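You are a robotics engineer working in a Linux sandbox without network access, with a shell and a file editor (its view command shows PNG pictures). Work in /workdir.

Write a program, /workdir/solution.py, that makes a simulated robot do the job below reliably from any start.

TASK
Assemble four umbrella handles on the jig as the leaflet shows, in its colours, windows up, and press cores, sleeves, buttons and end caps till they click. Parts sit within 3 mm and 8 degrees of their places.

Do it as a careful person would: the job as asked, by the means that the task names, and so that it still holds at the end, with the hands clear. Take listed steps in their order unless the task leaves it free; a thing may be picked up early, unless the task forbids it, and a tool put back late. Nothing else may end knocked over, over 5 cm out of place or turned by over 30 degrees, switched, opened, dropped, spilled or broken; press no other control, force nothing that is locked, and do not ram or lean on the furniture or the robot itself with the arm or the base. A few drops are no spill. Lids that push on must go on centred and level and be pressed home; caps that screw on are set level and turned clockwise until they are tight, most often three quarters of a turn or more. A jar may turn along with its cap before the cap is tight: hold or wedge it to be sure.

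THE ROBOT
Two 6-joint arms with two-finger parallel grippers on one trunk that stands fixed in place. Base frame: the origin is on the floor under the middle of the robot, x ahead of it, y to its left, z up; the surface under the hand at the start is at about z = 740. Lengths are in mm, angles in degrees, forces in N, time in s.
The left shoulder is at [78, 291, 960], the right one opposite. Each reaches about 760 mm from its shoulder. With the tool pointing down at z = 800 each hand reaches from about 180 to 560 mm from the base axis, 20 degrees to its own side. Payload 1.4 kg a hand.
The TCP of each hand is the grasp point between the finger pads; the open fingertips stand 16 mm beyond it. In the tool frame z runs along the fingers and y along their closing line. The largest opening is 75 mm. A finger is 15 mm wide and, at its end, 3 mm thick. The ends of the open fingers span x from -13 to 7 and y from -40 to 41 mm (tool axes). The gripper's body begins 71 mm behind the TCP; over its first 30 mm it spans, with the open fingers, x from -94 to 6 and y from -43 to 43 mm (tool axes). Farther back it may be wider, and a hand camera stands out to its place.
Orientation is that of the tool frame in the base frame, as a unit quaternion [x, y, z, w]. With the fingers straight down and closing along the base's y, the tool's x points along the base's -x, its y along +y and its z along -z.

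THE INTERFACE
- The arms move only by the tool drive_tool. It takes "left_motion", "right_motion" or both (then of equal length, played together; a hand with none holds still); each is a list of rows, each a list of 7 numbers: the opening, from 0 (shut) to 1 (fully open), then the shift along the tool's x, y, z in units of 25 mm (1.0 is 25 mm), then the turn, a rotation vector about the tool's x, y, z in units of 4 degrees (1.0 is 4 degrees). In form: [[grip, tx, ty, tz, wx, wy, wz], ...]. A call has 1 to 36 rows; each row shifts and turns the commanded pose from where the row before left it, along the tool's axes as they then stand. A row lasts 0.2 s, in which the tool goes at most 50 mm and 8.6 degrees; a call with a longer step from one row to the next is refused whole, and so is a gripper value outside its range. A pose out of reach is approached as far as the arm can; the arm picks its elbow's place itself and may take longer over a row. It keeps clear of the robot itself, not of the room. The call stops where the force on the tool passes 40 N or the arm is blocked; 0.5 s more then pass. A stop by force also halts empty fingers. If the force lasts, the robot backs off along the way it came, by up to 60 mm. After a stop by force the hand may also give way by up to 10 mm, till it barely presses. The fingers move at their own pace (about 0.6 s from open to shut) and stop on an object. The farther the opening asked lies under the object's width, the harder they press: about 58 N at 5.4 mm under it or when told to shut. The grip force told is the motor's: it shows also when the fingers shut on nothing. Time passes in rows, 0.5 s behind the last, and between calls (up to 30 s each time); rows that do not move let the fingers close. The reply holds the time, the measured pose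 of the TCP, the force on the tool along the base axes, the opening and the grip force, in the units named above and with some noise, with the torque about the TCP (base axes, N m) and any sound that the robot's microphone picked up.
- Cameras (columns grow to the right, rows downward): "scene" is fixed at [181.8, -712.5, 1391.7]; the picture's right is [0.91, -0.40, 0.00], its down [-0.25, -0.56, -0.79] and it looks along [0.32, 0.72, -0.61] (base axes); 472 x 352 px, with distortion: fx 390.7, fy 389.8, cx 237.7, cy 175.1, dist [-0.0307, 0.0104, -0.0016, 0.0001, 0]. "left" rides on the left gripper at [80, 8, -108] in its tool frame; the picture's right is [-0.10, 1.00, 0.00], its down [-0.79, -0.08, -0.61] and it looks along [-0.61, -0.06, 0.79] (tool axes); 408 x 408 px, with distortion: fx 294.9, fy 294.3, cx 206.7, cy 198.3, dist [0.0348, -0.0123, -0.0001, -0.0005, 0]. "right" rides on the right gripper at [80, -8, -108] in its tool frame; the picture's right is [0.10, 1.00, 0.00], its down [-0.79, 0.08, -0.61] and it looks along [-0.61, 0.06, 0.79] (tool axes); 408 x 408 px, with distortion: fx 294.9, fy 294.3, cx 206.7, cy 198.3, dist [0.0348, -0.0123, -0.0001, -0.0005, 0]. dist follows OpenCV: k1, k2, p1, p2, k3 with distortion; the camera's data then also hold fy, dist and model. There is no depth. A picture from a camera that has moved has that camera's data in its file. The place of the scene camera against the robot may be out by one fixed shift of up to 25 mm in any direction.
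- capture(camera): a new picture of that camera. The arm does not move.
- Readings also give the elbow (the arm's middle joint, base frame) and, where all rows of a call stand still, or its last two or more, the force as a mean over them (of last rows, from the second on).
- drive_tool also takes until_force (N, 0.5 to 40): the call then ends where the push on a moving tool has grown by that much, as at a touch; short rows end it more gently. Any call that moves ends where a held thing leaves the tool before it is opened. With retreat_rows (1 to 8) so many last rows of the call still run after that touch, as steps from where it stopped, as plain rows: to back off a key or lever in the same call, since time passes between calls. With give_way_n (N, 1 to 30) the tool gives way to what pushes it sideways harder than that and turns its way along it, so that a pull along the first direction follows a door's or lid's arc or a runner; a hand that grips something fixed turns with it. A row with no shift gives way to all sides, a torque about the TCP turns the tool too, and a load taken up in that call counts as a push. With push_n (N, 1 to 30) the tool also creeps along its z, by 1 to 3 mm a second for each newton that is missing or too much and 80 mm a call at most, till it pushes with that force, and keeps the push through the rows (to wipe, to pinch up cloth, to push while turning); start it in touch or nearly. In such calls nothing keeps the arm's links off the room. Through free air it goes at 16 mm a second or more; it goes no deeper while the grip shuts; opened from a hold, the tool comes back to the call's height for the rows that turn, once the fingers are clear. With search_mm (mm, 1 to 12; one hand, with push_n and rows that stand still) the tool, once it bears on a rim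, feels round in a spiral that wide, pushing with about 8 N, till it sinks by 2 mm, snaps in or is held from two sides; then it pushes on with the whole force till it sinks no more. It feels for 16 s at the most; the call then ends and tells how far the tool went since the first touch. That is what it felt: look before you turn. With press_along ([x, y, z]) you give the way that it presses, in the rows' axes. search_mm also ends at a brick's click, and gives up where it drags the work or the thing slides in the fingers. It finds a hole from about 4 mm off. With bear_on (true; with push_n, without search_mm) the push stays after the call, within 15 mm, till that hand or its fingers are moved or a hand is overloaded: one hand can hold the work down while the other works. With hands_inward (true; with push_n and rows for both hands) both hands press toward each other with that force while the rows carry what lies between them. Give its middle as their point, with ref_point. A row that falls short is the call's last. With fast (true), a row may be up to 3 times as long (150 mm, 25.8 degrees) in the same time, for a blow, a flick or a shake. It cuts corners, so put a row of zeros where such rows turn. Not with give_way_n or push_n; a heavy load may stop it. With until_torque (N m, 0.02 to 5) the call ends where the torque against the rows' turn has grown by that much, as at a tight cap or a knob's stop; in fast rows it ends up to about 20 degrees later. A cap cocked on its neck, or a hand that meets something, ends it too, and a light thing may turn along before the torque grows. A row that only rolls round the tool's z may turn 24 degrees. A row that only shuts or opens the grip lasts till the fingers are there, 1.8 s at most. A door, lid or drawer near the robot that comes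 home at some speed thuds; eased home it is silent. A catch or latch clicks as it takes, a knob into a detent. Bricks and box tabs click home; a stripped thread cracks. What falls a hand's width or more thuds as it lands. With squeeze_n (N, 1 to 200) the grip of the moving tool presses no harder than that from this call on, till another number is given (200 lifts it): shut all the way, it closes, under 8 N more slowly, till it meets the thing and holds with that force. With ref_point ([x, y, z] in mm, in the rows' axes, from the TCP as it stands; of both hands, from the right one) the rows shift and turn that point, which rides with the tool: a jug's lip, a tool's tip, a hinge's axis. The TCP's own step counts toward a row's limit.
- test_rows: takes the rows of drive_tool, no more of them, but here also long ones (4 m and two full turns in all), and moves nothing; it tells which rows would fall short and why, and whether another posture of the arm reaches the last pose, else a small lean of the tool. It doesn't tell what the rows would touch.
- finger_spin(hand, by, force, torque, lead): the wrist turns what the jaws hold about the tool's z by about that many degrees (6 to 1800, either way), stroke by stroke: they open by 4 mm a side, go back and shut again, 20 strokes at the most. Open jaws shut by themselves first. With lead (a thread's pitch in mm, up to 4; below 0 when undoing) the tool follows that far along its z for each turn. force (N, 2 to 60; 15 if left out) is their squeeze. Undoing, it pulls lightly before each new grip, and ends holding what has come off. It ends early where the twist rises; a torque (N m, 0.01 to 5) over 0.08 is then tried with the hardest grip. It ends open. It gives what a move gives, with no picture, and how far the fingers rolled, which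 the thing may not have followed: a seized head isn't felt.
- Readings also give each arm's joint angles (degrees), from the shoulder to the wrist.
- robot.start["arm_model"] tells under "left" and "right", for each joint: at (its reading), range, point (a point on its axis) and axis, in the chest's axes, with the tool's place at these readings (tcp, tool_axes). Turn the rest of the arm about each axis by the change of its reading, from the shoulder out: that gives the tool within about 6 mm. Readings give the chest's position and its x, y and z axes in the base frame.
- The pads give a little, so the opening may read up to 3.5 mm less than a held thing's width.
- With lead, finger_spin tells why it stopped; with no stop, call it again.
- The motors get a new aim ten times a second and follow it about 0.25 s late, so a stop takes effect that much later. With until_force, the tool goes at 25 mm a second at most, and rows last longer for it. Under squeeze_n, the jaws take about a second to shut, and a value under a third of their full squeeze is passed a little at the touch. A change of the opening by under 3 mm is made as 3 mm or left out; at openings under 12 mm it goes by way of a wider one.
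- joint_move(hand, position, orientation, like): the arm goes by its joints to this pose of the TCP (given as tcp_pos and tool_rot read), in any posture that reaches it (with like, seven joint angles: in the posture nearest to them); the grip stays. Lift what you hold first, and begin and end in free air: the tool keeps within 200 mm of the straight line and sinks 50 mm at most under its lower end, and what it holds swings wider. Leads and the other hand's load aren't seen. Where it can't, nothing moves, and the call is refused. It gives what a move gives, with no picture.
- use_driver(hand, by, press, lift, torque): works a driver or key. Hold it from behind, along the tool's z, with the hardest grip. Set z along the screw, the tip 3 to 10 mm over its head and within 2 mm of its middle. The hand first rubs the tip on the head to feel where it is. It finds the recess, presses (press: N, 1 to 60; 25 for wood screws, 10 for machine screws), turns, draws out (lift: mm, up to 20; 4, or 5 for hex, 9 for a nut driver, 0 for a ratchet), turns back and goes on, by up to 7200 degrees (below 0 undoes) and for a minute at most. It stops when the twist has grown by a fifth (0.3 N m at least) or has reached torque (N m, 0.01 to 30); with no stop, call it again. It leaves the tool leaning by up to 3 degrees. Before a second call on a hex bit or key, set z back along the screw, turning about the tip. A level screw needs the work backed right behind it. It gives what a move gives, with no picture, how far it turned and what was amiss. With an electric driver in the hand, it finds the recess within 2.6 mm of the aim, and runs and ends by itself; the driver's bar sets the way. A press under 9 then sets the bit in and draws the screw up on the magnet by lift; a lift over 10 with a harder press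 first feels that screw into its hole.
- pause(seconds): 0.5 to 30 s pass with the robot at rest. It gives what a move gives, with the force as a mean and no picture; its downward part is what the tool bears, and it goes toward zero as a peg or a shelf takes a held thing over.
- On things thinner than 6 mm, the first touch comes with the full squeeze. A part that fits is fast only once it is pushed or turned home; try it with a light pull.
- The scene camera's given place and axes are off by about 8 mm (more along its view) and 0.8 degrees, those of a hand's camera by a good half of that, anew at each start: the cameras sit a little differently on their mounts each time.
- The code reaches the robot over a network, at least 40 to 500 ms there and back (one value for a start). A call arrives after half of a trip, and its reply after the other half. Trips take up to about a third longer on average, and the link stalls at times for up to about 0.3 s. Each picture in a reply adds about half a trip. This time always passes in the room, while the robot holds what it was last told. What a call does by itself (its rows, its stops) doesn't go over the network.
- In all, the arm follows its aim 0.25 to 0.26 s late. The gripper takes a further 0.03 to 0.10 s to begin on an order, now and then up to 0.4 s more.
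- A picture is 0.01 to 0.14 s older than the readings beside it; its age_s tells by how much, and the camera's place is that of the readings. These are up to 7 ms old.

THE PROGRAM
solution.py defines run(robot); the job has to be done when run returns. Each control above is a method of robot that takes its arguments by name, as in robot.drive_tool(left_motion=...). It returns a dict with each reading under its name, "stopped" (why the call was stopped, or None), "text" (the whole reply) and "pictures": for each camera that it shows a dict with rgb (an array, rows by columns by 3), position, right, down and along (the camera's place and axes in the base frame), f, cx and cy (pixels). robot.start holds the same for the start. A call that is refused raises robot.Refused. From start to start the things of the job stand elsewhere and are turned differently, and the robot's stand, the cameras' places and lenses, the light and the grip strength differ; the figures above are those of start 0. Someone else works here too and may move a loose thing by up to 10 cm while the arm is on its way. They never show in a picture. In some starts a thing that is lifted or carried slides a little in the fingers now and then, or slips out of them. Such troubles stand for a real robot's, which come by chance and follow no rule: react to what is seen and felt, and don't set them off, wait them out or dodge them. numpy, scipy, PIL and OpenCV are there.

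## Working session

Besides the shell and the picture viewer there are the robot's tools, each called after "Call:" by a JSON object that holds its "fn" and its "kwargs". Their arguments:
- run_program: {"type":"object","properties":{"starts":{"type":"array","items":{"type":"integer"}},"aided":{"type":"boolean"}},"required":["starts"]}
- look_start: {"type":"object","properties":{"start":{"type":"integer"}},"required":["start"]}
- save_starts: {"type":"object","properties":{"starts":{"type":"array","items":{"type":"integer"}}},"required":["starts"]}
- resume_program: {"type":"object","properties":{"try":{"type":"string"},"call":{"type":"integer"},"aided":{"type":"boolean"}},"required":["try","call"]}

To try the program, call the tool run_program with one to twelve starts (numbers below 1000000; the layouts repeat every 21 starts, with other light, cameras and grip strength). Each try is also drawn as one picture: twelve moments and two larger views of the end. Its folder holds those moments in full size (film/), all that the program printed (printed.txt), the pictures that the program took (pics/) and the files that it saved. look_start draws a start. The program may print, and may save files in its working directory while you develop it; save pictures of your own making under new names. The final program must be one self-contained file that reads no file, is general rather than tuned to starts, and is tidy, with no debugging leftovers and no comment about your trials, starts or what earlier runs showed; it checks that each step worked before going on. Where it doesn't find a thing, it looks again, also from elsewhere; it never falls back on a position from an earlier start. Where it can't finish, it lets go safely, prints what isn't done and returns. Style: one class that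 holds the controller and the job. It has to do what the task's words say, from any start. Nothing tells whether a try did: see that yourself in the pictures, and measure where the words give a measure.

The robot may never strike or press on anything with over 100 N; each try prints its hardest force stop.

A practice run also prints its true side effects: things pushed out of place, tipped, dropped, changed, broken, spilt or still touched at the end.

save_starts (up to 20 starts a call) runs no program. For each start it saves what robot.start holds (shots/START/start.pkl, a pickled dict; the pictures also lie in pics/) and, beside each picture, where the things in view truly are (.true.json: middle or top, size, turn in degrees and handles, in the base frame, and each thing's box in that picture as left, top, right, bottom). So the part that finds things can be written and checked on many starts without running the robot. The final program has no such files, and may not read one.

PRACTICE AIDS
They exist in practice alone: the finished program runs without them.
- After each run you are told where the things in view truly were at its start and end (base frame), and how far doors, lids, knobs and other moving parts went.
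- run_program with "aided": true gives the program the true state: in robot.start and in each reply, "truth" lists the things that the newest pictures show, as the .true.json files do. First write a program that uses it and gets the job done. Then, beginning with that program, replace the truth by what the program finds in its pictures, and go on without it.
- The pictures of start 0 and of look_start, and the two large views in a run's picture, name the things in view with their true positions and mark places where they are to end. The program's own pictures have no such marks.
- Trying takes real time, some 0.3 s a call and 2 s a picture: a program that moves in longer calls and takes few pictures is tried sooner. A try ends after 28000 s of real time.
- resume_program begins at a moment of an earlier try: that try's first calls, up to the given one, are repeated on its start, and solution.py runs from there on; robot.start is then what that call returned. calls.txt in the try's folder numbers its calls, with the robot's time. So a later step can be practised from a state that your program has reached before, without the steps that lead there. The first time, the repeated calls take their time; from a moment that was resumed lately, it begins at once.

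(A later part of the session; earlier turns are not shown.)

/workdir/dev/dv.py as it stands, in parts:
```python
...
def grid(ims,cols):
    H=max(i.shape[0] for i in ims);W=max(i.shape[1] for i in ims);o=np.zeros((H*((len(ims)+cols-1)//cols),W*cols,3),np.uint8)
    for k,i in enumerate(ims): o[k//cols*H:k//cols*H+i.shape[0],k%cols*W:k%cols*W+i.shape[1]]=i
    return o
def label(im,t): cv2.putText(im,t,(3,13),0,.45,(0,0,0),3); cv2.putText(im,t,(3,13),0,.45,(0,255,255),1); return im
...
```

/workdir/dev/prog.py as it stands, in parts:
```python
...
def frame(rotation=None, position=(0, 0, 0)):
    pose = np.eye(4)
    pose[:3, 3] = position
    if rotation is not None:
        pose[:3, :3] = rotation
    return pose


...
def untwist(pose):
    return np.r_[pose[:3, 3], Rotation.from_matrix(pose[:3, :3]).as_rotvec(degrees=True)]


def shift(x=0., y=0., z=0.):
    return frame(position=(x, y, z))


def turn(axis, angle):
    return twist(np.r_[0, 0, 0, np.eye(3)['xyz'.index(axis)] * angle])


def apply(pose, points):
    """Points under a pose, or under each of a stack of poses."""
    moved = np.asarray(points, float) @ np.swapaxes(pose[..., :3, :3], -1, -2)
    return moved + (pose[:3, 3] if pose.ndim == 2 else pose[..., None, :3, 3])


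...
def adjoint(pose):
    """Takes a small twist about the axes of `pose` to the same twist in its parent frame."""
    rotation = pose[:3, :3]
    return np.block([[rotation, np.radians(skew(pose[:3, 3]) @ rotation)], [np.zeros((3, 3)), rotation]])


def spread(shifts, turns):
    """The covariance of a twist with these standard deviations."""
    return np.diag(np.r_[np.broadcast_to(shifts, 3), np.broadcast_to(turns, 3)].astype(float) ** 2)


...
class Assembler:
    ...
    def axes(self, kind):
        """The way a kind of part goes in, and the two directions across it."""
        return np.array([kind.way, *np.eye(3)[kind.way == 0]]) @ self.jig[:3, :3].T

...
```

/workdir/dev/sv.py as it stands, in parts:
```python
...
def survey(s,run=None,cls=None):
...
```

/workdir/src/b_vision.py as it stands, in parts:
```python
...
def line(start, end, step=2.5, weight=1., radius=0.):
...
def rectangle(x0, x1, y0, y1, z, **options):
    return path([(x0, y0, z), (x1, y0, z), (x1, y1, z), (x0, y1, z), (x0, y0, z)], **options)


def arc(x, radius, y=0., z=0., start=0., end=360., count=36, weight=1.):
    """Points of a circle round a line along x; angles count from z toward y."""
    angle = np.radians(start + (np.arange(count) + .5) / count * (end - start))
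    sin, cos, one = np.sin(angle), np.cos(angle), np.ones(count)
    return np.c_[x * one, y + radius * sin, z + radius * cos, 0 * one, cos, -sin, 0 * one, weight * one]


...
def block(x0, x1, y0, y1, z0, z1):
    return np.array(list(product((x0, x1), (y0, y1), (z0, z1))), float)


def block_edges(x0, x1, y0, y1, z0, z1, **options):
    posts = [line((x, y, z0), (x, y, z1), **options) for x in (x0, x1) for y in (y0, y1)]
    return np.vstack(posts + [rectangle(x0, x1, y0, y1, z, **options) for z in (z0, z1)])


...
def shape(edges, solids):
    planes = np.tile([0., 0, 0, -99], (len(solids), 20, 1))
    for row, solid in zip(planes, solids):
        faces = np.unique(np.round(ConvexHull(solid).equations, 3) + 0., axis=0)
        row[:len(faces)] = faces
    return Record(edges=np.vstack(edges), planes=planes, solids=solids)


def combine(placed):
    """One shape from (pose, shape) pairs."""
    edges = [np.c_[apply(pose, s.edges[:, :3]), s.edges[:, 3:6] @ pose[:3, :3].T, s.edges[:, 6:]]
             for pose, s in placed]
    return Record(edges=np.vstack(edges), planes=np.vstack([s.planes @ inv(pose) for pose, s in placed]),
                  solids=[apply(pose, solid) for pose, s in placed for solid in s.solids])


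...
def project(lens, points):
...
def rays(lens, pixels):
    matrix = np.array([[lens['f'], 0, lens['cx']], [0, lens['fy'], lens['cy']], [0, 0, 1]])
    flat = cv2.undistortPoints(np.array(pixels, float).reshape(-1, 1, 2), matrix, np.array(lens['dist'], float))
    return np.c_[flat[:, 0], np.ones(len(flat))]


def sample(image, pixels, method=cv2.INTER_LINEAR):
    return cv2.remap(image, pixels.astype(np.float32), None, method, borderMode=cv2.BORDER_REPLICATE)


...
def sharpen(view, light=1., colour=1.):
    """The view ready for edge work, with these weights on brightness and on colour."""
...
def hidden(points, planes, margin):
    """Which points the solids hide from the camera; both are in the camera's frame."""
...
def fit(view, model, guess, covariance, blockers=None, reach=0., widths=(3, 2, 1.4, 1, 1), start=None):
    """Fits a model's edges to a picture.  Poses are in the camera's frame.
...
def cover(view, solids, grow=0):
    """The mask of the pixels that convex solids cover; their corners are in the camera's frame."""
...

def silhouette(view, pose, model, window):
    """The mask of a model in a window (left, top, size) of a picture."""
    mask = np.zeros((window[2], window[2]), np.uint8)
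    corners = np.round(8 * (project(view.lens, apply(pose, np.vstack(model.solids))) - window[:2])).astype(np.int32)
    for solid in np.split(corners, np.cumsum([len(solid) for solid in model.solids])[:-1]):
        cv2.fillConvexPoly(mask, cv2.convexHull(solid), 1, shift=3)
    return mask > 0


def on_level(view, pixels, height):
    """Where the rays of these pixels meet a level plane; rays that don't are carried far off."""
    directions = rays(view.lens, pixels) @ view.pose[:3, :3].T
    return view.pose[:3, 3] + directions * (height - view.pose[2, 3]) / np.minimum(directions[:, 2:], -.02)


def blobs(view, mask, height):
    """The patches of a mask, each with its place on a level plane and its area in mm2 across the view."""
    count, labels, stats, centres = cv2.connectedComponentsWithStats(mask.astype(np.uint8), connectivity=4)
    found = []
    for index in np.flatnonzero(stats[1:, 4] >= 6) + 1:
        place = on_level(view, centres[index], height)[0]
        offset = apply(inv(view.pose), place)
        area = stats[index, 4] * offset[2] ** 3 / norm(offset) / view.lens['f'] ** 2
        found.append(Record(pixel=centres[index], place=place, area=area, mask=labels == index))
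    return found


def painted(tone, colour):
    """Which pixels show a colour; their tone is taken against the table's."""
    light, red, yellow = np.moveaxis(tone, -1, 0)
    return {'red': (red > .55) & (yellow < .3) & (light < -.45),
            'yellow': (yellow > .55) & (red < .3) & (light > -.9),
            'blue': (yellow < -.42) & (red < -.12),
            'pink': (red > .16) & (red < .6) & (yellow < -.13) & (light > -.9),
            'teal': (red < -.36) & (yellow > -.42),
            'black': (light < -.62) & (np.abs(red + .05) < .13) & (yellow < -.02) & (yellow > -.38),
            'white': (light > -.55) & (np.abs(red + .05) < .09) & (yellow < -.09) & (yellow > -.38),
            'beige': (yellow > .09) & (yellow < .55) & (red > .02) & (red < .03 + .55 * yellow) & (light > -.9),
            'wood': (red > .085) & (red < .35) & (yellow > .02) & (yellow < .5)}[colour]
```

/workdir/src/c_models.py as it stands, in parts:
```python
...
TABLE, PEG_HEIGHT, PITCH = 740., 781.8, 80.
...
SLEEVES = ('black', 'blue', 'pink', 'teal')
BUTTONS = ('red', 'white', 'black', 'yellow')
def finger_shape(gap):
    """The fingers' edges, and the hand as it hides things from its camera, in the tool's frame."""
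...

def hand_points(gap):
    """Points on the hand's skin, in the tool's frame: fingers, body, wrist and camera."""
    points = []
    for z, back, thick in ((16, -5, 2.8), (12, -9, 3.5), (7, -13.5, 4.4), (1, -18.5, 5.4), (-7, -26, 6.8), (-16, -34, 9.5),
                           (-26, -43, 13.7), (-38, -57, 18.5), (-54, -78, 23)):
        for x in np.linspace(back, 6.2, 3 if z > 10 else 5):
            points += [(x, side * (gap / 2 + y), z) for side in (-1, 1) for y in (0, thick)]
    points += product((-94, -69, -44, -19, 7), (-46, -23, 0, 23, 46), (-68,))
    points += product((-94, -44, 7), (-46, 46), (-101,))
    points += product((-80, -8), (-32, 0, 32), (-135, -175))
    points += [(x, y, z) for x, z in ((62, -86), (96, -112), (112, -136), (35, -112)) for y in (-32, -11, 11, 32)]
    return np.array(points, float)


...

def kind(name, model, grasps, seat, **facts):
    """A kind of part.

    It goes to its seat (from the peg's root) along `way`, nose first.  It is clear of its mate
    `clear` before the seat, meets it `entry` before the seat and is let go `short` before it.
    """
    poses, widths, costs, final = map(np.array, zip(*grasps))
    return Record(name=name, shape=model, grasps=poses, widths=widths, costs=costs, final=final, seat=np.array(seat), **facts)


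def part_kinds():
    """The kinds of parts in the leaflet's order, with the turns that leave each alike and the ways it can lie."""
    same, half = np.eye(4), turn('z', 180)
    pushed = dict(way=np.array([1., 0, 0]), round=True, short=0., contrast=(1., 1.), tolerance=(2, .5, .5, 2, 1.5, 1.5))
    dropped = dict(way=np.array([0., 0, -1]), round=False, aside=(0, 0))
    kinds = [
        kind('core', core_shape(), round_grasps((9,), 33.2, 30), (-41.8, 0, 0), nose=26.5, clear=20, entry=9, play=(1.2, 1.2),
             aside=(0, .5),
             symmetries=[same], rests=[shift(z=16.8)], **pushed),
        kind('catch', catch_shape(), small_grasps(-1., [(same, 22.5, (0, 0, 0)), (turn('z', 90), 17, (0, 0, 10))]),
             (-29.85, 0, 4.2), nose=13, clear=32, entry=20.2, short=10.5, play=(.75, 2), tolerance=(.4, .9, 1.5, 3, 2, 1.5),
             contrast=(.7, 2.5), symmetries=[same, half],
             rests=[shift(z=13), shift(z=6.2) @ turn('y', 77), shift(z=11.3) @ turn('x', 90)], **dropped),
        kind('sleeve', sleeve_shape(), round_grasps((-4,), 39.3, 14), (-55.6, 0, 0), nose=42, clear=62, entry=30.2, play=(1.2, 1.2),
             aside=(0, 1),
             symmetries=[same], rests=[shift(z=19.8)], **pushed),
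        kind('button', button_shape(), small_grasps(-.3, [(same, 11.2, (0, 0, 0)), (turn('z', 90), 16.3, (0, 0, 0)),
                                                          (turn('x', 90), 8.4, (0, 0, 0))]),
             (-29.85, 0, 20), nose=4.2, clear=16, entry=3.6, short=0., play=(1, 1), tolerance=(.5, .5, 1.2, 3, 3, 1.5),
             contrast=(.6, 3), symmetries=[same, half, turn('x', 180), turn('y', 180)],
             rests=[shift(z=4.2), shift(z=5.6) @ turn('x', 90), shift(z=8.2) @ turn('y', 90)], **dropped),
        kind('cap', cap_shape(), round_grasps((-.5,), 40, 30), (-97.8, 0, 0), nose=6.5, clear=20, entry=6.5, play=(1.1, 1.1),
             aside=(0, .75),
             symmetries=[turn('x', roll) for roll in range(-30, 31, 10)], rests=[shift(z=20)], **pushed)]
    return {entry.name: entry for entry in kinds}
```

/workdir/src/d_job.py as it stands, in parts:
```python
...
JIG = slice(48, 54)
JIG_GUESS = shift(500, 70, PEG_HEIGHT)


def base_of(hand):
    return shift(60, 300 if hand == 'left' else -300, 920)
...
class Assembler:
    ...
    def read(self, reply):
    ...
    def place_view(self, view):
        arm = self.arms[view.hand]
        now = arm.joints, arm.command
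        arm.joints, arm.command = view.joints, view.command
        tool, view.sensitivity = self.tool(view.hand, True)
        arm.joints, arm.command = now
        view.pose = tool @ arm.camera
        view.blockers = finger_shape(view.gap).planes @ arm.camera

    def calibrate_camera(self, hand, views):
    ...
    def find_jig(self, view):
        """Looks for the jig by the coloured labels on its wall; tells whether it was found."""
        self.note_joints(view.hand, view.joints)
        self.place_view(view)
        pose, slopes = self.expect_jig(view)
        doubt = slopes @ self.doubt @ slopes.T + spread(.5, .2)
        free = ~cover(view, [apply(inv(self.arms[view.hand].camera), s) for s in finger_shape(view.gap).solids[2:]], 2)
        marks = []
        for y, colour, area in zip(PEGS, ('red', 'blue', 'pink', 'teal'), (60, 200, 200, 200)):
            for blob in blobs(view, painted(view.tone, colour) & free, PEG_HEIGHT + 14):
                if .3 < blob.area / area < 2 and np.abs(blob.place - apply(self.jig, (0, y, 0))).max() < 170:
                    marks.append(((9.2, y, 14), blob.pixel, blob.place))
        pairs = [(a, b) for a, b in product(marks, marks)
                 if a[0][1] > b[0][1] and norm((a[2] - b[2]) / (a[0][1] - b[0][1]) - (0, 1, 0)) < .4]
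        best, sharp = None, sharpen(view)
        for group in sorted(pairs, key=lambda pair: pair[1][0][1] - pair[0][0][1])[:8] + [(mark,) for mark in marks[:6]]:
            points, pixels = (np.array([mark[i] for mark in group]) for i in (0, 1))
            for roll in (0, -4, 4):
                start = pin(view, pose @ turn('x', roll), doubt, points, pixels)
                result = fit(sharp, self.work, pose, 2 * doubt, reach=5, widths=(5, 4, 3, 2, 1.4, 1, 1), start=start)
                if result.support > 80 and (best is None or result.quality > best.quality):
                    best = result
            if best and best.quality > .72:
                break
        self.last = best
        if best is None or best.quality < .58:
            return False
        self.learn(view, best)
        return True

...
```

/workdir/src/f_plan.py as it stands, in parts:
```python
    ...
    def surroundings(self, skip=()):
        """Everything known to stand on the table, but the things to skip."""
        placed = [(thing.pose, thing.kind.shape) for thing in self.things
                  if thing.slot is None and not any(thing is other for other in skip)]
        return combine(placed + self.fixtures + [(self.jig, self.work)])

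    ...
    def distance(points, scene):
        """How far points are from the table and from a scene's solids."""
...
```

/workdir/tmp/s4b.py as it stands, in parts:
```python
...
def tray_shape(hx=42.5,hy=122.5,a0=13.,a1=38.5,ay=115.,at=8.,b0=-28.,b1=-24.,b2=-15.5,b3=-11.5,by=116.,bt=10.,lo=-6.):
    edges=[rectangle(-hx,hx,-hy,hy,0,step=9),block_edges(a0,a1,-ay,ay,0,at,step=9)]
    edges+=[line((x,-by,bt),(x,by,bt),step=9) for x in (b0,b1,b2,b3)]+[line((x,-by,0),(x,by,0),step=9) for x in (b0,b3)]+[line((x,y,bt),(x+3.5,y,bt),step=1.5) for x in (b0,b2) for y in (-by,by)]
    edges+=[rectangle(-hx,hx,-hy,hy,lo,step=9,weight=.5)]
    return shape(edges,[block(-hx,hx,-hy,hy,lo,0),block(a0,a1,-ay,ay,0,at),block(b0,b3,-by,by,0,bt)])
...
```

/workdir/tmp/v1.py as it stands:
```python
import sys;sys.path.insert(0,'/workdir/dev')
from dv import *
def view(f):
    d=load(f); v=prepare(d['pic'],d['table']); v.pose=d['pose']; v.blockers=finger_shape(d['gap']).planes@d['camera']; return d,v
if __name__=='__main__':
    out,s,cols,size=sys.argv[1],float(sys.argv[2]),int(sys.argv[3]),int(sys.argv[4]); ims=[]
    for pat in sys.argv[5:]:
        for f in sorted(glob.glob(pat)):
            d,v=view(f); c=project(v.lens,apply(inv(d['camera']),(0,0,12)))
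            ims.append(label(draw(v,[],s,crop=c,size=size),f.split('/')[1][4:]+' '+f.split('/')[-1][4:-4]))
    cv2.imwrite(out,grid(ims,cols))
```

View /workdir/tmp/a.png

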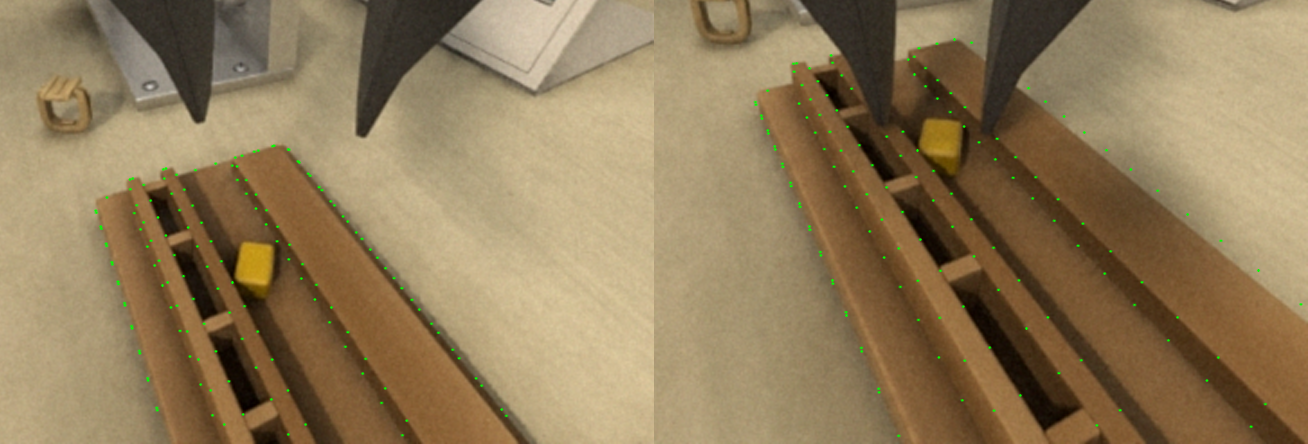

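```bash
cd /workdir && cp -r src src_ctx5 && python - <<'E'
s=open('src/b_vision.py').read()
i=s.index('def silhouette(')
s=s[:i]+'''def on_level(view, pixels, height):
    """Where the rays of these pixels meet a level plane; rays that don't are carried far off."""
    directions = rays(view.lens, pixels) @ view.pose[:3, :3].T
    return view.pose[:3, 3] + directions * (height - view.pose[2, 3]) / np.minimum(directions[:, 2:], -.02)


def in_sight(view, places):
    """The pixels of places, and which of them are in the picture and clear of the hand."""
    points = apply(inv(view.pose), places)
    pixels = project(view.lens, points)
    inside = (norm(points[..., :2], axis=-1) < 1.1 * points[..., 2]) & ((pixels > 1) & (pixels < len(view.rgb) - 2)).all(-1)
    columns, rows = np.moveaxis(np.clip(pixels + .5, 0, len(view.rgb) - 1).astype(int), -1, 0)
    return pixels, inside & view.free[rows, columns]


def painted(tone, colour):
    """Which pixels show a colour; their tone is taken against the table's."""
    light, red, yellow = np.moveaxis(tone, -1, 0)
    return {'red': lambda: (red > .55) & (yellow < .3) & (light < -.45),
            'yellow': lambda: (yellow > .55) & (red < .3) & (light > -.9),
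            'blue': lambda: (yellow < -.42) & (red < -.12),
            'pink': lambda: (red > .16) & (red < .6) & (yellow < -.13) & (light > -.9),
            'teal': lambda: (red < -.36) & (yellow > -.42),
            'black': lambda: (light < -.62) & (np.abs(red + .05) < .13) & (yellow < -.02) & (yellow > -.38),
            'white': lambda: (light > -.9) & (np.abs(red + .05) < .09) & (yellow < -.06) & (yellow > -.38),
            'beige': lambda: (yellow > .09) & (yellow < .55) & (red > .02) & (red < .03 + .55 * yellow) & (light > -.9),
            'wood': lambda: (red > .085) & (red < .35) & (yellow > .02) & (yellow < .5),
            'table': lambda: (light > -.6) & (np.abs(red) < .06) & (yellow > -.06) & (yellow < .1)}[colour]()


def patches(view, colour):
    """The mask of a colour off the hand.  The pale colours have to stand out from what is round them."""
    tone = view.tone
    if colour in ('white', 'beige'):
        coarse = cv2.medianBlur(np.clip(128 + tone[::4, ::4] * (90, 300, 300), 0, 255).astype(np.uint8), 17)
        ground = (cv2.resize(coarse, view.free.shape) - 128.) / (90, 300, 300)
        if colour == 'beige':
            return painted(tone - np.clip(ground[..., 2:], 0, .075) * (0, .5, 1), colour) & view.free
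        mask = painted(tone, colour) & ((ground[..., 2] - tone[..., 2] > .07) | (np.abs(ground[..., 0] - tone[..., 0]) > .1))
        return (cv2.morphologyEx(mask.astype(np.uint8), cv2.MORPH_CLOSE, np.ones((3, 3))) > 0) & view.free
    return painted(tone, colour) & view.free


def blobs(view, mask, height, smallest, largest):
    """The patches of a mask whose area across the view, in mm2, is within bounds if they lie at this height."""
    labels, stats, centres = cv2.connectedComponentsWithStats(mask.astype(np.uint8), connectivity=4)[1:]
    places = on_level(view, centres, height)
    offsets = apply(inv(view.pose), places)
    areas = stats[:, 4] * offsets[:, 2] ** 3 / norm(offsets, axis=1) / view.lens['f'] ** 2
    found = []
    for index in np.flatnonzero((areas > smallest) & (areas < largest) & (stats[:, 4] > 15) & (norm(offsets, axis=1) < 520)):
        size = int(2.2 * stats[index, 2:4].max()) + 10
        corner = (centres[index] - size / 2).astype(int)
        window = np.stack(np.meshgrid(*(corner[:, None] + np.arange(size))), -1).astype(np.float32)
        own, free = (cv2.remap(image.astype(np.uint8), window, None, cv2.INTER_NEAREST) > 0 for image in (labels == index, view.free))
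        cut = (cv2.dilate(own.astype(np.uint8), np.ones((3, 3))) > free).any()
        found.append(Record(view=view, pixel=centres[index], place=places[index], range=offsets[index, 2] + 150 * cut,
                            corner=corner, own=own, free=free))
    return found


def overlap(blob, pose, model, rounds=0):
    """How well a model covers a patch after so many shifts toward it, and its pose then (in the camera's frame)."""
    lens, ends = blob.view.lens, np.cumsum([len(solid) for solid in model.solids])[:-1]
    corners, slide = project(lens, apply(pose, np.vstack(model.solids))) - blob.corner, np.zeros(2)
    for left in range(rounds, -1, -1):
        mask = np.zeros(blob.own.shape, np.uint8)
        for solid in np.split(np.round(8 * (corners + slide)).astype(np.int32), ends):
            cv2.fillConvexPoly(mask, cv2.convexHull(solid), 1, shift=3)
        mask &= blob.free
        moments = cv2.moments(mask, True)
        if left and moments['m00']:
            slide += blob.pixel - blob.corner - np.array([moments['m10'], moments['m01']]) / moments['m00']
    return (mask & blob.own).sum() / (mask | blob.own).sum(), shift(*slide * pose[2, 3] / lens['f']) @ pose


def upright_doubt(pose, shifts, turns):
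    """The covariance of a pose's twist, from standard deviations along the base's axes."""
    back = adjoint(frame(pose[:3, :3].T))
    return back @ spread(shifts, turns) @ back.T


def identify(kind, sightings, floor, rests):
    """The pose of a part that best explains its patches in some views, and how well it does."""
    guesses, views = [], [sharpen(blob.view, *kind.contrast) for blob in sightings]
    for rest, yaw in product(rests, range(-180, 180, 15)):
        pose = shift(*on_level(views[0], sightings[0].pixel, floor + rest[2, 3])[0, :2], floor) @ turn('z', yaw) @ rest
        laid = [overlap(blob, inv(blob.view.pose) @ pose, kind.shape, 2) for blob in sightings]
        score = np.mean([share for share, _ in laid]) + .02 * pose[0, 0] + .02 * pose[2, 2]
        guesses.append((score, pose, [start for _, start in laid]))
    results = []
    for _, pose, starts in sorted(guesses, key=lambda guess: -guess[0])[:6]:
        doubt, scores = upright_doubt(pose, (6, 6, 2), (2, 2, 10)), []
        for blob, view, start in zip(sightings[::-1], views[::-1], starts[::-1]):
            guess = frame(view.pose[:3, :3].T @ pose[:3, :3], start[:3, 3])
            result = fit(view, kind.shape, guess, doubt, widths=(2.5, 2, 1.4, 1, 1))
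            scores.append(.7 * overlap(blob, result.pose, kind.shape)[0] + .4 * result.quality)
            pose = view.pose @ result.pose
        results.append((np.mean(scores) + .02 * pose[0, 0] + .02 * pose[2, 2], pose))
    return max(results, key=lambda result: result[0])


'''
open('src/b_vision.py','w').write(s)

s=open('src/c_models.py').read()
s=s.replace('''def hand_points(gap):''','''def tray_shape():
    """The holder with two rails; its frame is in the middle of its plate's top."""
    edges = [rectangle(-42.2, 42.2, -121.5, 121.5, 0, step=8), block_edges(13.5, 37.7, -113.5, 113.5, 0, 7.8, step=8)]
    edges += [line((x, -113.5, z), (x, 113.5, z), step=8)
              for x, z in ((-29.4, 0), (-29.4, 12.5), (-24.3, 12.5), (-16.4, 12.5), (-11.6, 12.5), (-11.6, 0))]
    return shape(edges, [block(-42.2, 42.2, -121.5, 121.5, -10, 0), block(13.5, 37.7, -113.5, 113.5, 0, 7.8),
                         block(-29.4, -11.6, -113.5, 113.5, 0, 12.5)])


def hand_points(gap):''')
s=s.replace("aside=(0, .5),\n","aside=(0, .5), colours=['black'] * 4, area=(700, 2200),\n")
s=s.replace("contrast=(.7, 2.5), symmetries","contrast=(.7, 2.5), colours=['beige'] * 4, area=(90, 750), symmetries")
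s=s.replace("aside=(0, 1),\n","aside=(0, 1), colours=SLEEVES, area=(1300, 4300),\n")
s=s.replace("contrast=(.6, 3), symmetries","contrast=(.6, 3), colours=BUTTONS, area=(55, 400), symmetries")
s=s.replace("aside=(0, .75),\n","aside=(0, .75), colours=['white'] * 4, area=(230, 1700),\n")
open('src/c_models.py','w').write(s)

s=open('src/d_job.py').read()
s=s.replace('''        view.blockers = finger_shape(view.gap).planes @ arm.camera
''','''        fingers = combine([(inv(arm.camera), finger_shape(view.gap))])
        view.blockers, view.free = fingers.planes, ~cover(view, fingers.solids, 3)
''')
s=s.replace('''        free = ~cover(view, [apply(inv(self.arms[view.hand].camera), s) for s in finger_shape(view.gap).solids[2:]], 2)
''','')
s=s.replace('''            for blob in blobs(view, painted(view.tone, colour) & free, PEG_HEIGHT + 14):
                if .3 < blob.area / area < 2 and np.abs(''','''            for blob in blobs(view, patches(view, colour), PEG_HEIGHT + 14, .3 * area, 2 * area):
                if np.abs(''')
open('src/d_job.py','w').write(s)
E
cat > src/h_find.py <<'E'

    # ------------------------------------------------------------------------------ finding things

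    def map_table(self, views):
        """Works out where the table is bare, and where the holders and the leaflet stand."""
        votes = {name: np.zeros(CELLS.shape[:2]) for name in ('seen', 'table', 'wood', 'white')}
        for view in views:
            pixels, seen = in_sight(view, CELLS)
            tones = sample(view.tone, pixels)
            for name in votes:
                votes[name] += seen if name == 'seen' else seen & painted(tones, name)
        self.bare = (votes['table'] > 1) & (votes['table'] > .3 * votes['seen'])
        behind = (apply(inv(self.jig), CELLS)[..., 0] > 50) & (votes['table'] < 1) & (votes['white'] > .5 * votes['seen'])
        self.fixtures = []
        for mask, top in ((votes['wood'] > .5 * votes['seen'], (0, 0, 10)), (behind, (100, 0, 280))):
            count, labels = cv2.connectedComponents(cv2.morphologyEx(mask.astype(np.uint8), cv2.MORPH_OPEN, np.ones((3, 3))))
            for cells in (CELLS[labels == label] for label in range(1, count)):
                if len(cells) > 120:
                    centre, size, angle = cv2.minAreaRect(cells[:, :2].astype(np.float32))
                    pose = shift(*centre, TABLE) @ turn('z', angle + 90 * (size[0] > size[1]))
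                    foot = apply(pose, block(-min(size) / 2, min(size) / 2, -max(size) / 2, max(size) / 2, 0, 0))
                    tray = abs(min(size) - 86) < 9 and self.find_tray(views, shift(z=10) @ pose)
                    self.fixtures.append(tray or Record(pose=np.eye(4), shape=shape([np.zeros((0, 8))], [np.vstack([foot, foot + top])])))

    @staticmethod
    def find_tray(views, guess):
        """The holder with two rails if it stands near a pose, else None."""
        model, doubt = tray_shape(), spread([4, 4, 2], [.5, .5, 2])
        near = sorted(views, key=lambda view: np.abs(apply(inv(view.pose), guess[:3, 3]) - (0, -40, 200)) @ (1, 1, .5))[:2]
        fits = [(fit(sharpen(view), model, inv(view.pose) @ guess @ turn('z', flip), doubt, reach=12, widths=(4, 3, 2, 1.4, 1)), view)
                for view in near for flip in (0, 180)]
        result, view = max(fits, key=lambda pair: pair[0].quality * pair[0].support ** .2)
        return Record(pose=view.pose @ result.pose, shape=model) if result.quality > .6 else None

    def floor(self, place):
        """The height of what a small part would lie on at a place."""
        heights = TABLE + np.arange(0, 26.)
        ground = combine([(fixture.pose, fixture.shape) for fixture in self.fixtures] + [(self.jig @ shift(-37, 0, -33.85), PLATE)])
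        inside = self.distance(np.c_[np.tile(place[:2], (len(heights), 1)), heights - .5], ground) <= 0
        return heights[inside].max()

    def spot(self, views, kind, colour, count, skip=()):
        """At most so many parts of a kind and colour that these views show, the likeliest first."""
        scene, masks, groups = self.surroundings(skip), [patches(view, colour) for view in views], []
        level, size = kind.rests[0][2, 3], np.sqrt(kind.area[1])

        def exposed(view, place):
            return in_sight(view, place)[1] and not hidden(apply(inv(view.pose), [place]), scene.planes @ view.pose, -1)[0]

        found = [blob for view, mask in zip(views, masks) for blob in blobs(view, mask, TABLE + 5 + level, *kind.area)]
        for blob in sorted(found, key=lambda blob: blob.range):
            blob.floor = self.floor(blob.place)
            blob.place = on_level(blob.view, blob.pixel, blob.floor + level)[0]
            if (np.abs(blob.place[:2] - (450, 40)) < (280, 590)).all() and exposed(blob.view, blob.place + (0, 0, 4)):
                group = next((group for group in groups if norm(group[0].place - blob.place) < 8 + size / 4), None)
                if group is None:
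                    groups.append([blob])
                elif all(other.view is not blob.view for other in group):
                    group.append(blob)

        def votes(group):
            misses = 0
            for view, mask in zip(views, masks):
                if exposed(view, group[0].place):
                    misses += not cv2.getRectSubPix(mask.astype(np.uint8), (17, 17), in_sight(view, group[0].place)[0]).any()
            return len(group) - misses

        things = []
        for vote, group in sorted(((votes(group), group) for group in groups), key=lambda pair: -pair[0])[:2 * count + 5]:
            if vote > 0:
                score, pose = identify(kind, group[:3], group[0].floor, kind.rests)
                things.append(Record(kind=kind, colour=colour, pose=pose, doubt=upright_doubt(pose, (4, 4, 2.5), (2, 2, 4)), slot=None,
                                     score=score + .025 * min(vote - 3, 2), vote=vote))
        return sorted(things, key=lambda thing: -thing.score)[:count+2]
E
python - <<'E'
s=open('/workdir/src/d_job.py').read()
s=s.replace("JIG_GUESS = shift(500, 70, PEG_HEIGHT)\n","JIG_GUESS = shift(500, 70, PEG_HEIGHT)\nPLATE = shape([np.zeros((0, 8))], [block(-37, 37, -160, 160, -8, 0)])\nCELLS = np.stack(np.meshgrid(np.arange(245, 725, 3.), np.arange(-490, 620, 3.), [TABLE + 5], indexing='ij'), -1)[:, :, 0]\n")
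open('/workdir/src/d_job.py','w').write(s)
s=open('/workdir/src/f_plan.py').read()
s=s.replace("placed + self.fixtures + [(self.jig, self.work)]","placed + [(fixture.pose, fixture.shape) for fixture in self.fixtures] + [(self.jig, self.work)]")
open('/workdir/src/f_plan.py','w').write(s)
E
python build.py; cat > tmp/d1.py <<'E'
from v1 import *
from sv import *
def tilt(P): return np.degrees(np.arccos(abs(P[2,2])))
for s in map(int,sys.argv[1:]):
    A,V,T=survey(s); t0=time.time(); A.map_table(V); out=[]
    print('##',s,'fixtures',len(A.fixtures),[np.round(untwist(f.pose)[[0,1,5]]) for f in A.fixtures if len(f.shape.edges)])
    for name in ('sleeve','core','cap','catch','button'):
        kind=A.kinds[name]
        for colour in dict.fromkeys(kind.colours):
            n=list(kind.colours).count(colour); R=A.spot(V,kind,colour,n); txt=[]
            for k,th in enumerate(R):
                C=[t for t in T if t['name'].endswith(name) and (n==4 or t['name'].startswith(colour)) and norm((t['centre']-apply(th.pose,(5*(name=='core'),0,0)))[:2])<20]
                if C:
                    t=C[0]; ye=(np.degrees(np.arctan2(th.pose[1,0],th.pose[0,0]))-t['yaw']+90)%180-90
                    bad='' if name=='cap' and th.pose[0,0]>.5 else '!dir' if kind.round and th.pose[0,0]<.5 else '!tilt%d'%tilt(th.pose) if not kind.round and abs(tilt(th.pose)-min(t['tilt'],180-t['tilt']))>12 else '!yaw%d'%ye if abs(ye)>6 and (kind.round or t['tilt'] in(0,180)) else ''
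                    txt.append('%.2f/%d%s'%(th.score,th.vote,bad)+('!LATE' if k>=n else ''))
                else: txt.append(('%.2f/%d?(%d,%d)' if k<n else '[%.2f/%d]%.0s%.0s')%(th.score,th.vote,*th.pose[:2,3]))
            A.things+=R[:n]; out.append(colour[:3]+name[:3].upper()+' '+' '.join(txt[:n+1])+(' MISSING' if len(R)<n else ''))
    print('  '+' | '.join(out),'%.0fs'%(time.time()-t0))
E
python tmp/d1.py 0 5 18
```

```text
## 0 fixtures 5 [array([ 470., -263.,   -0.])]
  blaSLE 0.89/1?(218,-69) 0.86/3!LATE | bluSLE 0.95/2 | pinSLE 0.87/1 | teaSLE 0.97/3 | blaCOR 0.75/3 0.75/3 0.72/2 0.67/3 [0.57/1] | whiCAP 0.68/1?(198,-158) 0.53/1?(210,166) 0.47/2?(513,174) 0.36/3?(603,260) [0.36/2] | beiCAT 0.86/6 0.85/3 0.77/11 0.60/12 [0.36/6] | redBUT 0.91/4 | whiBUT 0.88/6 [0.53/2] | blaBUT 0.97/6 [0.38/1] | yelBUT 0.91/12 8s
## 5 fixtures 5 [array([ 472., -296.,   -1.])]
  blaSLE 0.90/1?(223,73) 0.76/3!LATE | bluSLE 1.01/5 | pinSLE 0.95/3 | teaSLE 0.94/3 | blaCOR 0.74/4 0.64/3 0.63/1?(208,522) 0.62/4 0.61/2!LATE | whiCAP 0.56/1?(611,-49) 0.44/2?(337,312) 0.40/4?(463,418) 0.39/3?(618,-230) [0.37/3] | beiCAT 0.87/3 0.84/3 0.82/3 0.77/8 [0.35/4] | redBUT 0.90/5 | whiBUT 0.87/4 [0.54/4] | blaBUT 0.85/1?(385,310) 0.84/2!LATE | yelBUT 0.71/5!tilt89 8s
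## 18 fixtures 4 [array([ 462., -245.,   -7.])]
  blaSLE 0.84/2 [0.55/1] | bluSLE 0.94/2 | pinSLE 0.98/3 | teaSLE 0.97/2 0.78/1!dir!LATE | blaCOR 0.86/3 0.82/3 0.80/6 0.77/5 [0.37/1] | whiCAP 0.60/2?(449,-67) 0.55/1?(362,-526) 0.51/1?(207,167) 0.48/2?(629,168) [0.42/1] | beiCAT 0.93/6 0.89/7 0.86/4 0.53/10!yaw16 [0.25/1] | redBUT 0.60/3!tilt88 | whiBUT 0.84/4 [0.75/4] | blaBUT 0.73/5!tilt88 [0.52/1] | yelBUT 0.82/1!tilt88 9s
```

```bash
cd /workdir && cat > tmp/d2.py <<'E'
from v1 import *
from sv import *
def show(V,p,n,s,size,colour,model=None,P=None):
    L=[]
    for v in V:
        u,ok=in_sight(v,p)
        if ok: L.append((apply(inv(v.pose),p)[2],v,u))
    o=[]
    for z,v,u in sorted(L,key=lambda l:l[0])[:n]:
        k=s*z/250; m=patches(v,colour) if isinstance(colour,str) else colour(v); im=np.clip(v.rgb[...,::-1],0,255).astype(np.uint8)
        im=cv2.resize(im,None,fx=k,fy=k,interpolation=cv2.INTER_CUBIC); M=cv2.resize(m.astype(np.uint8),im.shape[1::-1],interpolation=cv2.INTER_NEAREST_EXACT)
        cv2.drawContours(im,cv2.findContours(M,cv2.RETR_LIST,cv2.CHAIN_APPROX_NONE)[0],-1,(0,255,0),1)
        o.append(label(np.ascontiguousarray(cv2.getRectSubPix(im,(size,size),tuple(map(float,u*k)))[::-1,::-1]),'z%.0f'%z))
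    return o+[o[0]*0]*(n-len(o))
if __name__=='__main__':
    A,V,T=survey(18); ims=[]
    for t in T:
        if t['name'] in('red button','black button'): ims+=show(V,np.array(t['centre']),3,4,190,t['name'].split()[0])
    ims+=show(V,np.array([520,400,770.]),3,1,190,'white')
    A,V,T=survey(0); ims+=show(V,np.array([588,295,770.]),3,1,190,'white')
    A,V,T=survey(5); ims+=show(V,np.array([472,328,770.]),3,1,190,'white')
    A,V,T=survey(13); ims+=show(V,np.array([472,364,770.]),3,1,190,'white')
    cv2.imwrite('tmp/a.png',cv2.resize(grid(ims,6),None,fx=1.25,fy=1.25))
E
python tmp/d2.py
```

```text
(no output)
```

View /workdir/tmp/a.png

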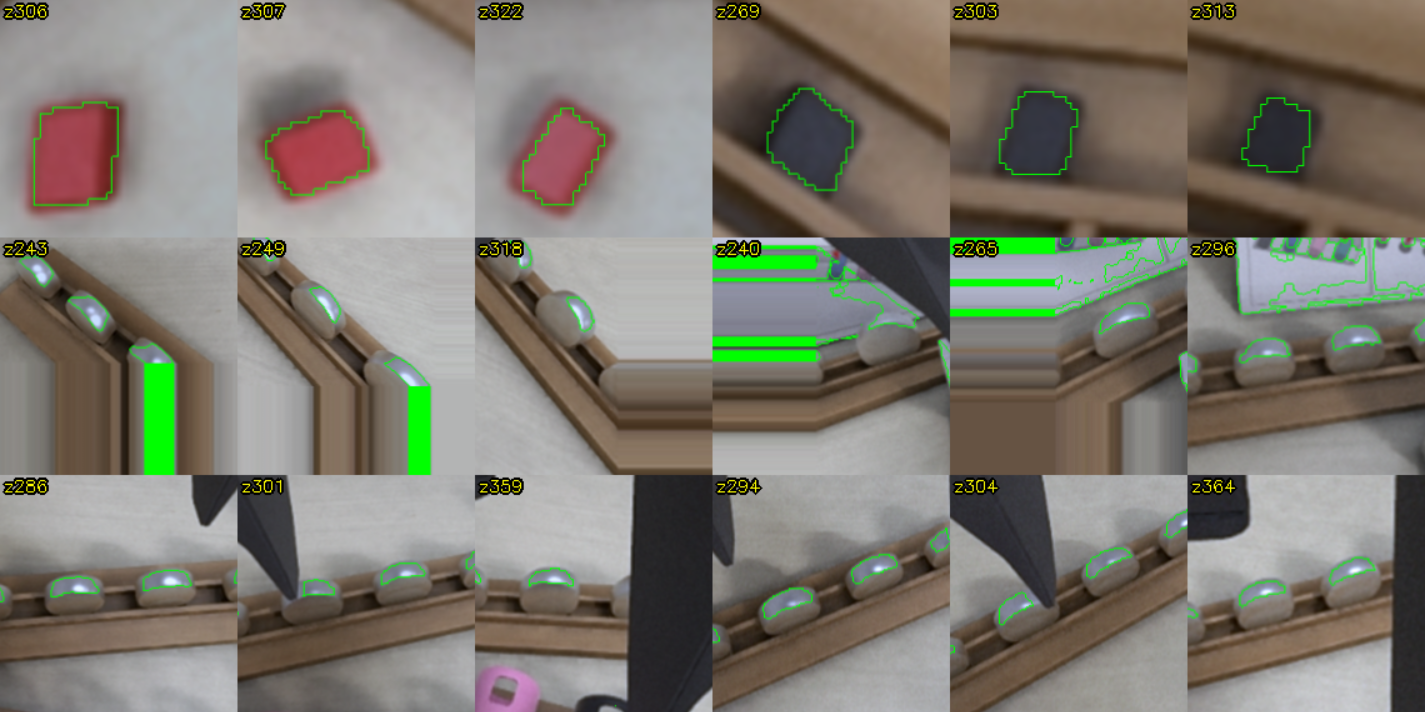

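```bash
cd /workdir && python - <<'E'
s=open('src/b_vision.py').read()
s=s.replace('''        own, free = (cv2.remap(image.astype(np.uint8), window, None, cv2.INTER_NEAREST) > 0 for image in (labels == index, view.free))
        cut = (cv2.dilate(own.astype(np.uint8), np.ones((3, 3))) > free).any()
        found.append(Record(view=view, pixel=centres[index], place=places[index], range=offsets[index, 2] + 150 * cut,
                            corner=corner, own=own, free=free))
''','''        own, free, rgb = (cv2.remap(image.astype(np.float32), window, None, cv2.INTER_NEAREST)
                          for image in (labels == index, view.free, view.rgb))
        wider = cv2.dilate(own, np.ones((3, 3)))
        inner, outer = (norm(rgb - cv2.blur(rgb * part[..., None], (7, 7)) / (cv2.blur(part, (7, 7))[..., None] + 1e-6), axis=2)
                        for part in (own, 1 - wider))
        found.append(Record(view=view, pixel=centres[index], place=places[index], range=offsets[index, 2] + 150 * (wider > free).any(),
                            corner=corner, own=(own + wider * (inner < outer)) > 0, free=free > 0))
''')
s=s.replace('''def overlap(blob, pose, model, rounds=0):
    """How well a model covers a patch after so many shifts toward it, and its pose then (in the camera's frame)."""
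    lens, ends = blob.view.lens, np.cumsum([len(solid) for solid in model.solids])[:-1]
    corners, slide = project(lens, apply(pose, np.vstack(model.solids))) - blob.corner, np.zeros(2)''','''def overlap(blob, pose, solids, rounds=0):
    """How well solids cover a patch after so many shifts toward it, and their pose then (in the camera's frame)."""
    lens, ends = blob.view.lens, np.cumsum([len(solid) for solid in solids])[:-1]
    corners, slide = project(lens, apply(pose, np.vstack(solids))) - blob.corner, np.zeros(2)''')
s=s.replace('''        pose = shift(*on_level(views[0], sightings[0].pixel, floor + rest[2, 3])[0, :2], floor) @ turn('z', yaw) @ rest
        laid = [overlap(blob, inv(blob.view.pose) @ pose, kind.shape, 2) for blob in sightings]''','''        place = on_level(views[0], sightings[0].pixel, floor + apply(rest, kind.middle)[2])[0]
        pose = shift(*place[:2], floor) @ turn('z', yaw) @ rest
        laid = [overlap(blob, inv(blob.view.pose) @ pose, kind.patch, 2) for blob in sightings]''')
s=s.replace("overlap(blob, result.pose, kind.shape)[0]","overlap(blob, result.pose, kind.patch)[0]")
s=s.replace("+ .02 * pose[0, 0] + .02 * pose[2, 2]","+ usual(pose)")
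s=s.replace('''    guesses, views = [], [sharpen(''','''    def usual(pose):
        return .03 * pose[2, 2] + .05 * kind.round * (pose[0, 0] > 0)

    guesses, views = [], [sharpen(''')
open('src/b_vision.py','w').write(s)
s=open('src/c_models.py').read()
s=s.replace("def kind(name, model, grasps, seat, **facts):","def kind(name, model, grasps, seat, patch=None, **facts):")
s=s.replace('''    return Record(name=name, shape=model, grasps=poses, widths=widths, costs=costs, final=final, seat=np.array(seat), **facts)''','''    return Record(name=name, shape=model, grasps=poses, widths=widths, costs=costs, final=final, seat=np.array(seat),
                  patch=patch or model.solids, middle=patch[0].mean(0) if patch else np.zeros(3), **facts)''')
s=s.replace("colours=['white'] * 4, area=(230, 1700),","colours=['white'] * 4, area=(130, 800),\n             patch=[np.vstack([arc(x, 20, start=-52, end=52, count=7)[:, :3] for x in (-4, 6)])],")
open('src/c_models.py','w').write(s)
s=open('src/d_job.py').read()
s=s.replace("np.arange(245, 725, 3.), np.arange(-490, 620, 3.)","np.arange(170, 725, 3.), np.arange(-560, 650, 3.)")
open('src/d_job.py','w').write(s)
s=open('src/h_find.py').read()
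s=s.replace('''        self.bare = (votes['table'] > 1) & (votes['table'] > .3 * votes['seen'])
''','''        self.bare = cv2.morphologyEx(np.uint8(votes['table'] > .35 * votes['seen']), cv2.MORPH_OPEN, np.ones((5, 5)))
        self.top = cv2.convexHull(np.float32(CELLS[self.bare > 0, :2]))
        self.wood = CELLS[(votes['wood'] > .5 * votes['seen']) & (votes['seen'] > 1)]
''')
s=s.replace('''    def floor(self, place):
        """The height of what a small part would lie on at a place."""
''','''    def floor(self, kind, place):
        """The height of what a part would lie on at a place; a round part hides most of its holder."""
        if kind.round:
            return TABLE + 10 * (np.sum(norm((self.wood - place)[:, :2], axis=1) < 55) > 40)
''')
s=s.replace("level, size = kind.rests[0][2, 3], np.sqrt(kind.area[1])","level, size = apply(kind.rests[0], kind.middle)[2], np.sqrt(kind.area[1])")
s=s.replace("self.floor(blob.place)","self.floor(kind, blob.place)")
s=s.replace("if (np.abs(blob.place[:2] - (450, 40)) < (280, 590)).all() and","if cv2.pointPolygonTest(self.top, tuple(blob.place[:2]), True) > 4 and")
open('src/h_find.py','w').write(s)
E
python build.py; python tmp/d1.py 0 5 18 1 2 3 4 6 8 10
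```

```text
## 0 fixtures 5 [array([ 470., -263.,   -0.])]
  blaSLE 0.86/2 0.77/1!LATE | bluSLE 1.00/2 | pinSLE 1.00/1 | teaSLE 1.04/3 | blaCOR 0.83/3 0.83/3 0.79/2 0.75/3 | whiCAP 0.87/3?(588,259) 0.84/3?(578,385) 0.83/2?(593,197) 0.82/2?(584,323) [0.67/1] | beiCAT 0.92/6 0.89/3 0.82/11 0.68/12 [0.35/6] | redBUT 1.00/4 | whiBUT 0.88/6 [0.57/2] | blaBUT 1.03/6 [0.24/1] | yelBUT 0.99/12 7s
## 5 fixtures 6 [array([ 472., -296.,   -1.])]
  blaSLE 0.82/3 | bluSLE 1.01/5!dir | pinSLE 1.05/3 | teaSLE 1.04/3 | blaCOR 0.83/4 0.73/3 0.70/2 0.70/4 | whiCAP 0.93/4?(457,419) 0.90/3?(468,357) 0.90/3?(478,296) 0.88/6?(486,234) [0.56/3] | beiCAT 0.90/3 0.89/3 0.86/3 0.80/8 [0.33/4] | redBUT 0.93/5 | whiBUT 0.87/4 [0.79/1] | blaBUT 0.90/2 [0.17/1] | yelBUT 0.88/5 7s
## 18 fixtures 4 [array([ 462., -245.,   -7.])]
  blaSLE 0.89/2 | bluSLE 1.01/2 | pinSLE 1.04/3 | teaSLE 1.03/2 0.85/1!LATE | blaCOR 0.97/3 0.91/3 0.90/6 0.86/5 | whiCAP 0.88/4?(510,374) 0.82/3?(476,322) 0.80/3?(544,424) 0.75/3?(576,472) [0.52/2] | beiCAT 0.94/6 0.92/7 0.91/4 0.59/10!yaw16 [0.23/1] | redBUT 1.00/3 | whiBUT 0.85/4 [0.58/2] | blaBUT 0.81/5!tilt87 [0.67/1] | yelBUT 0.92/1!tilt88 8s
## 1 fixtures 5 [array([ 464., -188.,   -0.])]
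  blaSLE 0.94/3 | bluSLE 1.07/3 | pinSLE 1.07/3 | teaSLE 1.11/7 | blaCOR 0.93/5 0.86/3 0.77/4 0.75/3 | whiCAP 0.91/5 0.87/4 0.86/3 0.70/3?(512,317) [0.46/2] | beiCAT 0.99/11 0.96/9 0.95/7 0.94/9 [0.33/4] | redBUT 0.82/5 | whiBUT 0.84/2 [0.57/1] | blaBUT 0.46/3?(491,285) 0.39/1!tilt89!LATE | yelBUT 0.99/5 7s
## 2 fixtures 6 [array([ 498., -193.,   -5.])]
  blaSLE 0.98/4 | bluSLE 1.03/3 | pinSLE 1.01/2 | teaSLE 1.11/5 | blaCOR 0.79/4 0.76/2 0.75/2 0.73/3 | whiCAP 0.88/4 0.86/3 0.85/1 0.81/4?(593,331) [0.40/2] | beiCAT 0.91/7 0.91/6 0.89/3 0.85/2 [0.40/2] | redBUT 0.91/7 [0.55/1] | whiBUT 0.86/3!tilt89 [0.63/3] | blaBUT 0.84/3 [0.50/1] | yelBUT 0.79/2 7s
## 3 fixtures 7 [array([ 414., -288.,   -0.])]
  blaSLE 0.83/2 | bluSLE 1.01/2 | pinSLE 1.03/2 | teaSLE 1.01/1 | blaCOR 0.89/2 0.88/2 0.83/1 0.75/3 | whiCAP 0.92/7?(539,235) 0.91/4?(527,359) 0.88/4?(533,297) 0.77/6?(544,170) [0.73/1] | beiCAT 0.93/5 0.92/6 0.92/5 0.81/3!yaw17 [0.32/3] | redBUT 0.91/8 | whiBUT 0.85/4 [0.59/1] | blaBUT 0.94/1 [0.65/1] | yelBUT 0.88/4!yaw6 6s
## 4 fixtures 5 [array([ 453., -332.,    1.])]
  blaSLE 0.77/3 | bluSLE 1.00/2 | pinSLE 0.96/3 | teaSLE 1.10/6 0.79/1!LATE | blaCOR 0.89/2 0.77/2 0.74/2 0.74/2 | whiCAP 0.92/4 0.88/6?(504,223) 0.87/3?(511,348) 0.86/4 0.51/1!LATE | beiCAT 0.96/6 0.95/6 0.94/7 0.80/7 | redBUT 0.90/3 | whiBUT 0.89/2 [0.52/2] | blaBUT 1.00/10 [0.48/1] | yelBUT 0.86/3 7s
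## 6 fixtures 5 [array([ 413., -237.,   -0.])]
  blaSLE 0.87/3 | bluSLE 1.01/2 | pinSLE 0.98/2 | teaSLE 1.00/2 | blaCOR 0.80/3 0.79/3 0.78/3 0.64/2 | whiCAP 0.92/5?(441,439) 0.88/3?(416,318) 0.86/3 0.80/3?(454,500) [0.52/2] | beiCAT 0.93/5 0.89/7 0.86/2 0.77/2 [0.30/3] | redBUT 1.02/2 | whiBUT 0.89/2 [0.58/2] | blaBUT 0.87/2 [0.64/1] | yelBUT 0.93/3 7s
## 8 fixtures 6 [array([ 464., -293.,    0.])]
  blaSLE 0.88/2 0.86/2!LATE | bluSLE 1.09/4 0.89/1!dir!LATE | pinSLE 1.08/4 0.67/1!LATE | teaSLE 1.10/8 | blaCOR 0.94/2 0.62/3 0.61/2 0.60/2!dir | whiCAP 0.94/5?(568,183) 0.91/5 0.90/4 0.74/9 [0.45/3] | beiCAT 0.92/5 0.91/6 0.73/8 0.40/3!tilt8 [0.31/4] | redBUT 0.90/3 | whiBUT 0.86/5!tilt89 [0.60/4] | blaBUT 0.91/5 [0.65/2] | yelBUT 0.99/5 7s
## 10 fixtures 4 [array([ 461., -247.,   -1.])]
  blaSLE 0.83/2 | bluSLE 0.97/2 | pinSLE 1.01/3 | teaSLE 1.00/2 | blaCOR 0.89/2 0.89/5 0.85/4 0.80/3 | whiCAP 0.84/3?(462,322) 0.83/6?(523,431) 0.81/3 0.76/1?(543,470) [0.75/3] | beiCAT 0.94/7 0.85/2 0.85/4 0.37/1 [0.31/2] | redBUT 0.97/5!yaw6 | whiBUT 0.91/7 [0.44/2] | blaBUT 0.93/5 [0.53/1] | yelBUT 0.94/2 7s
```

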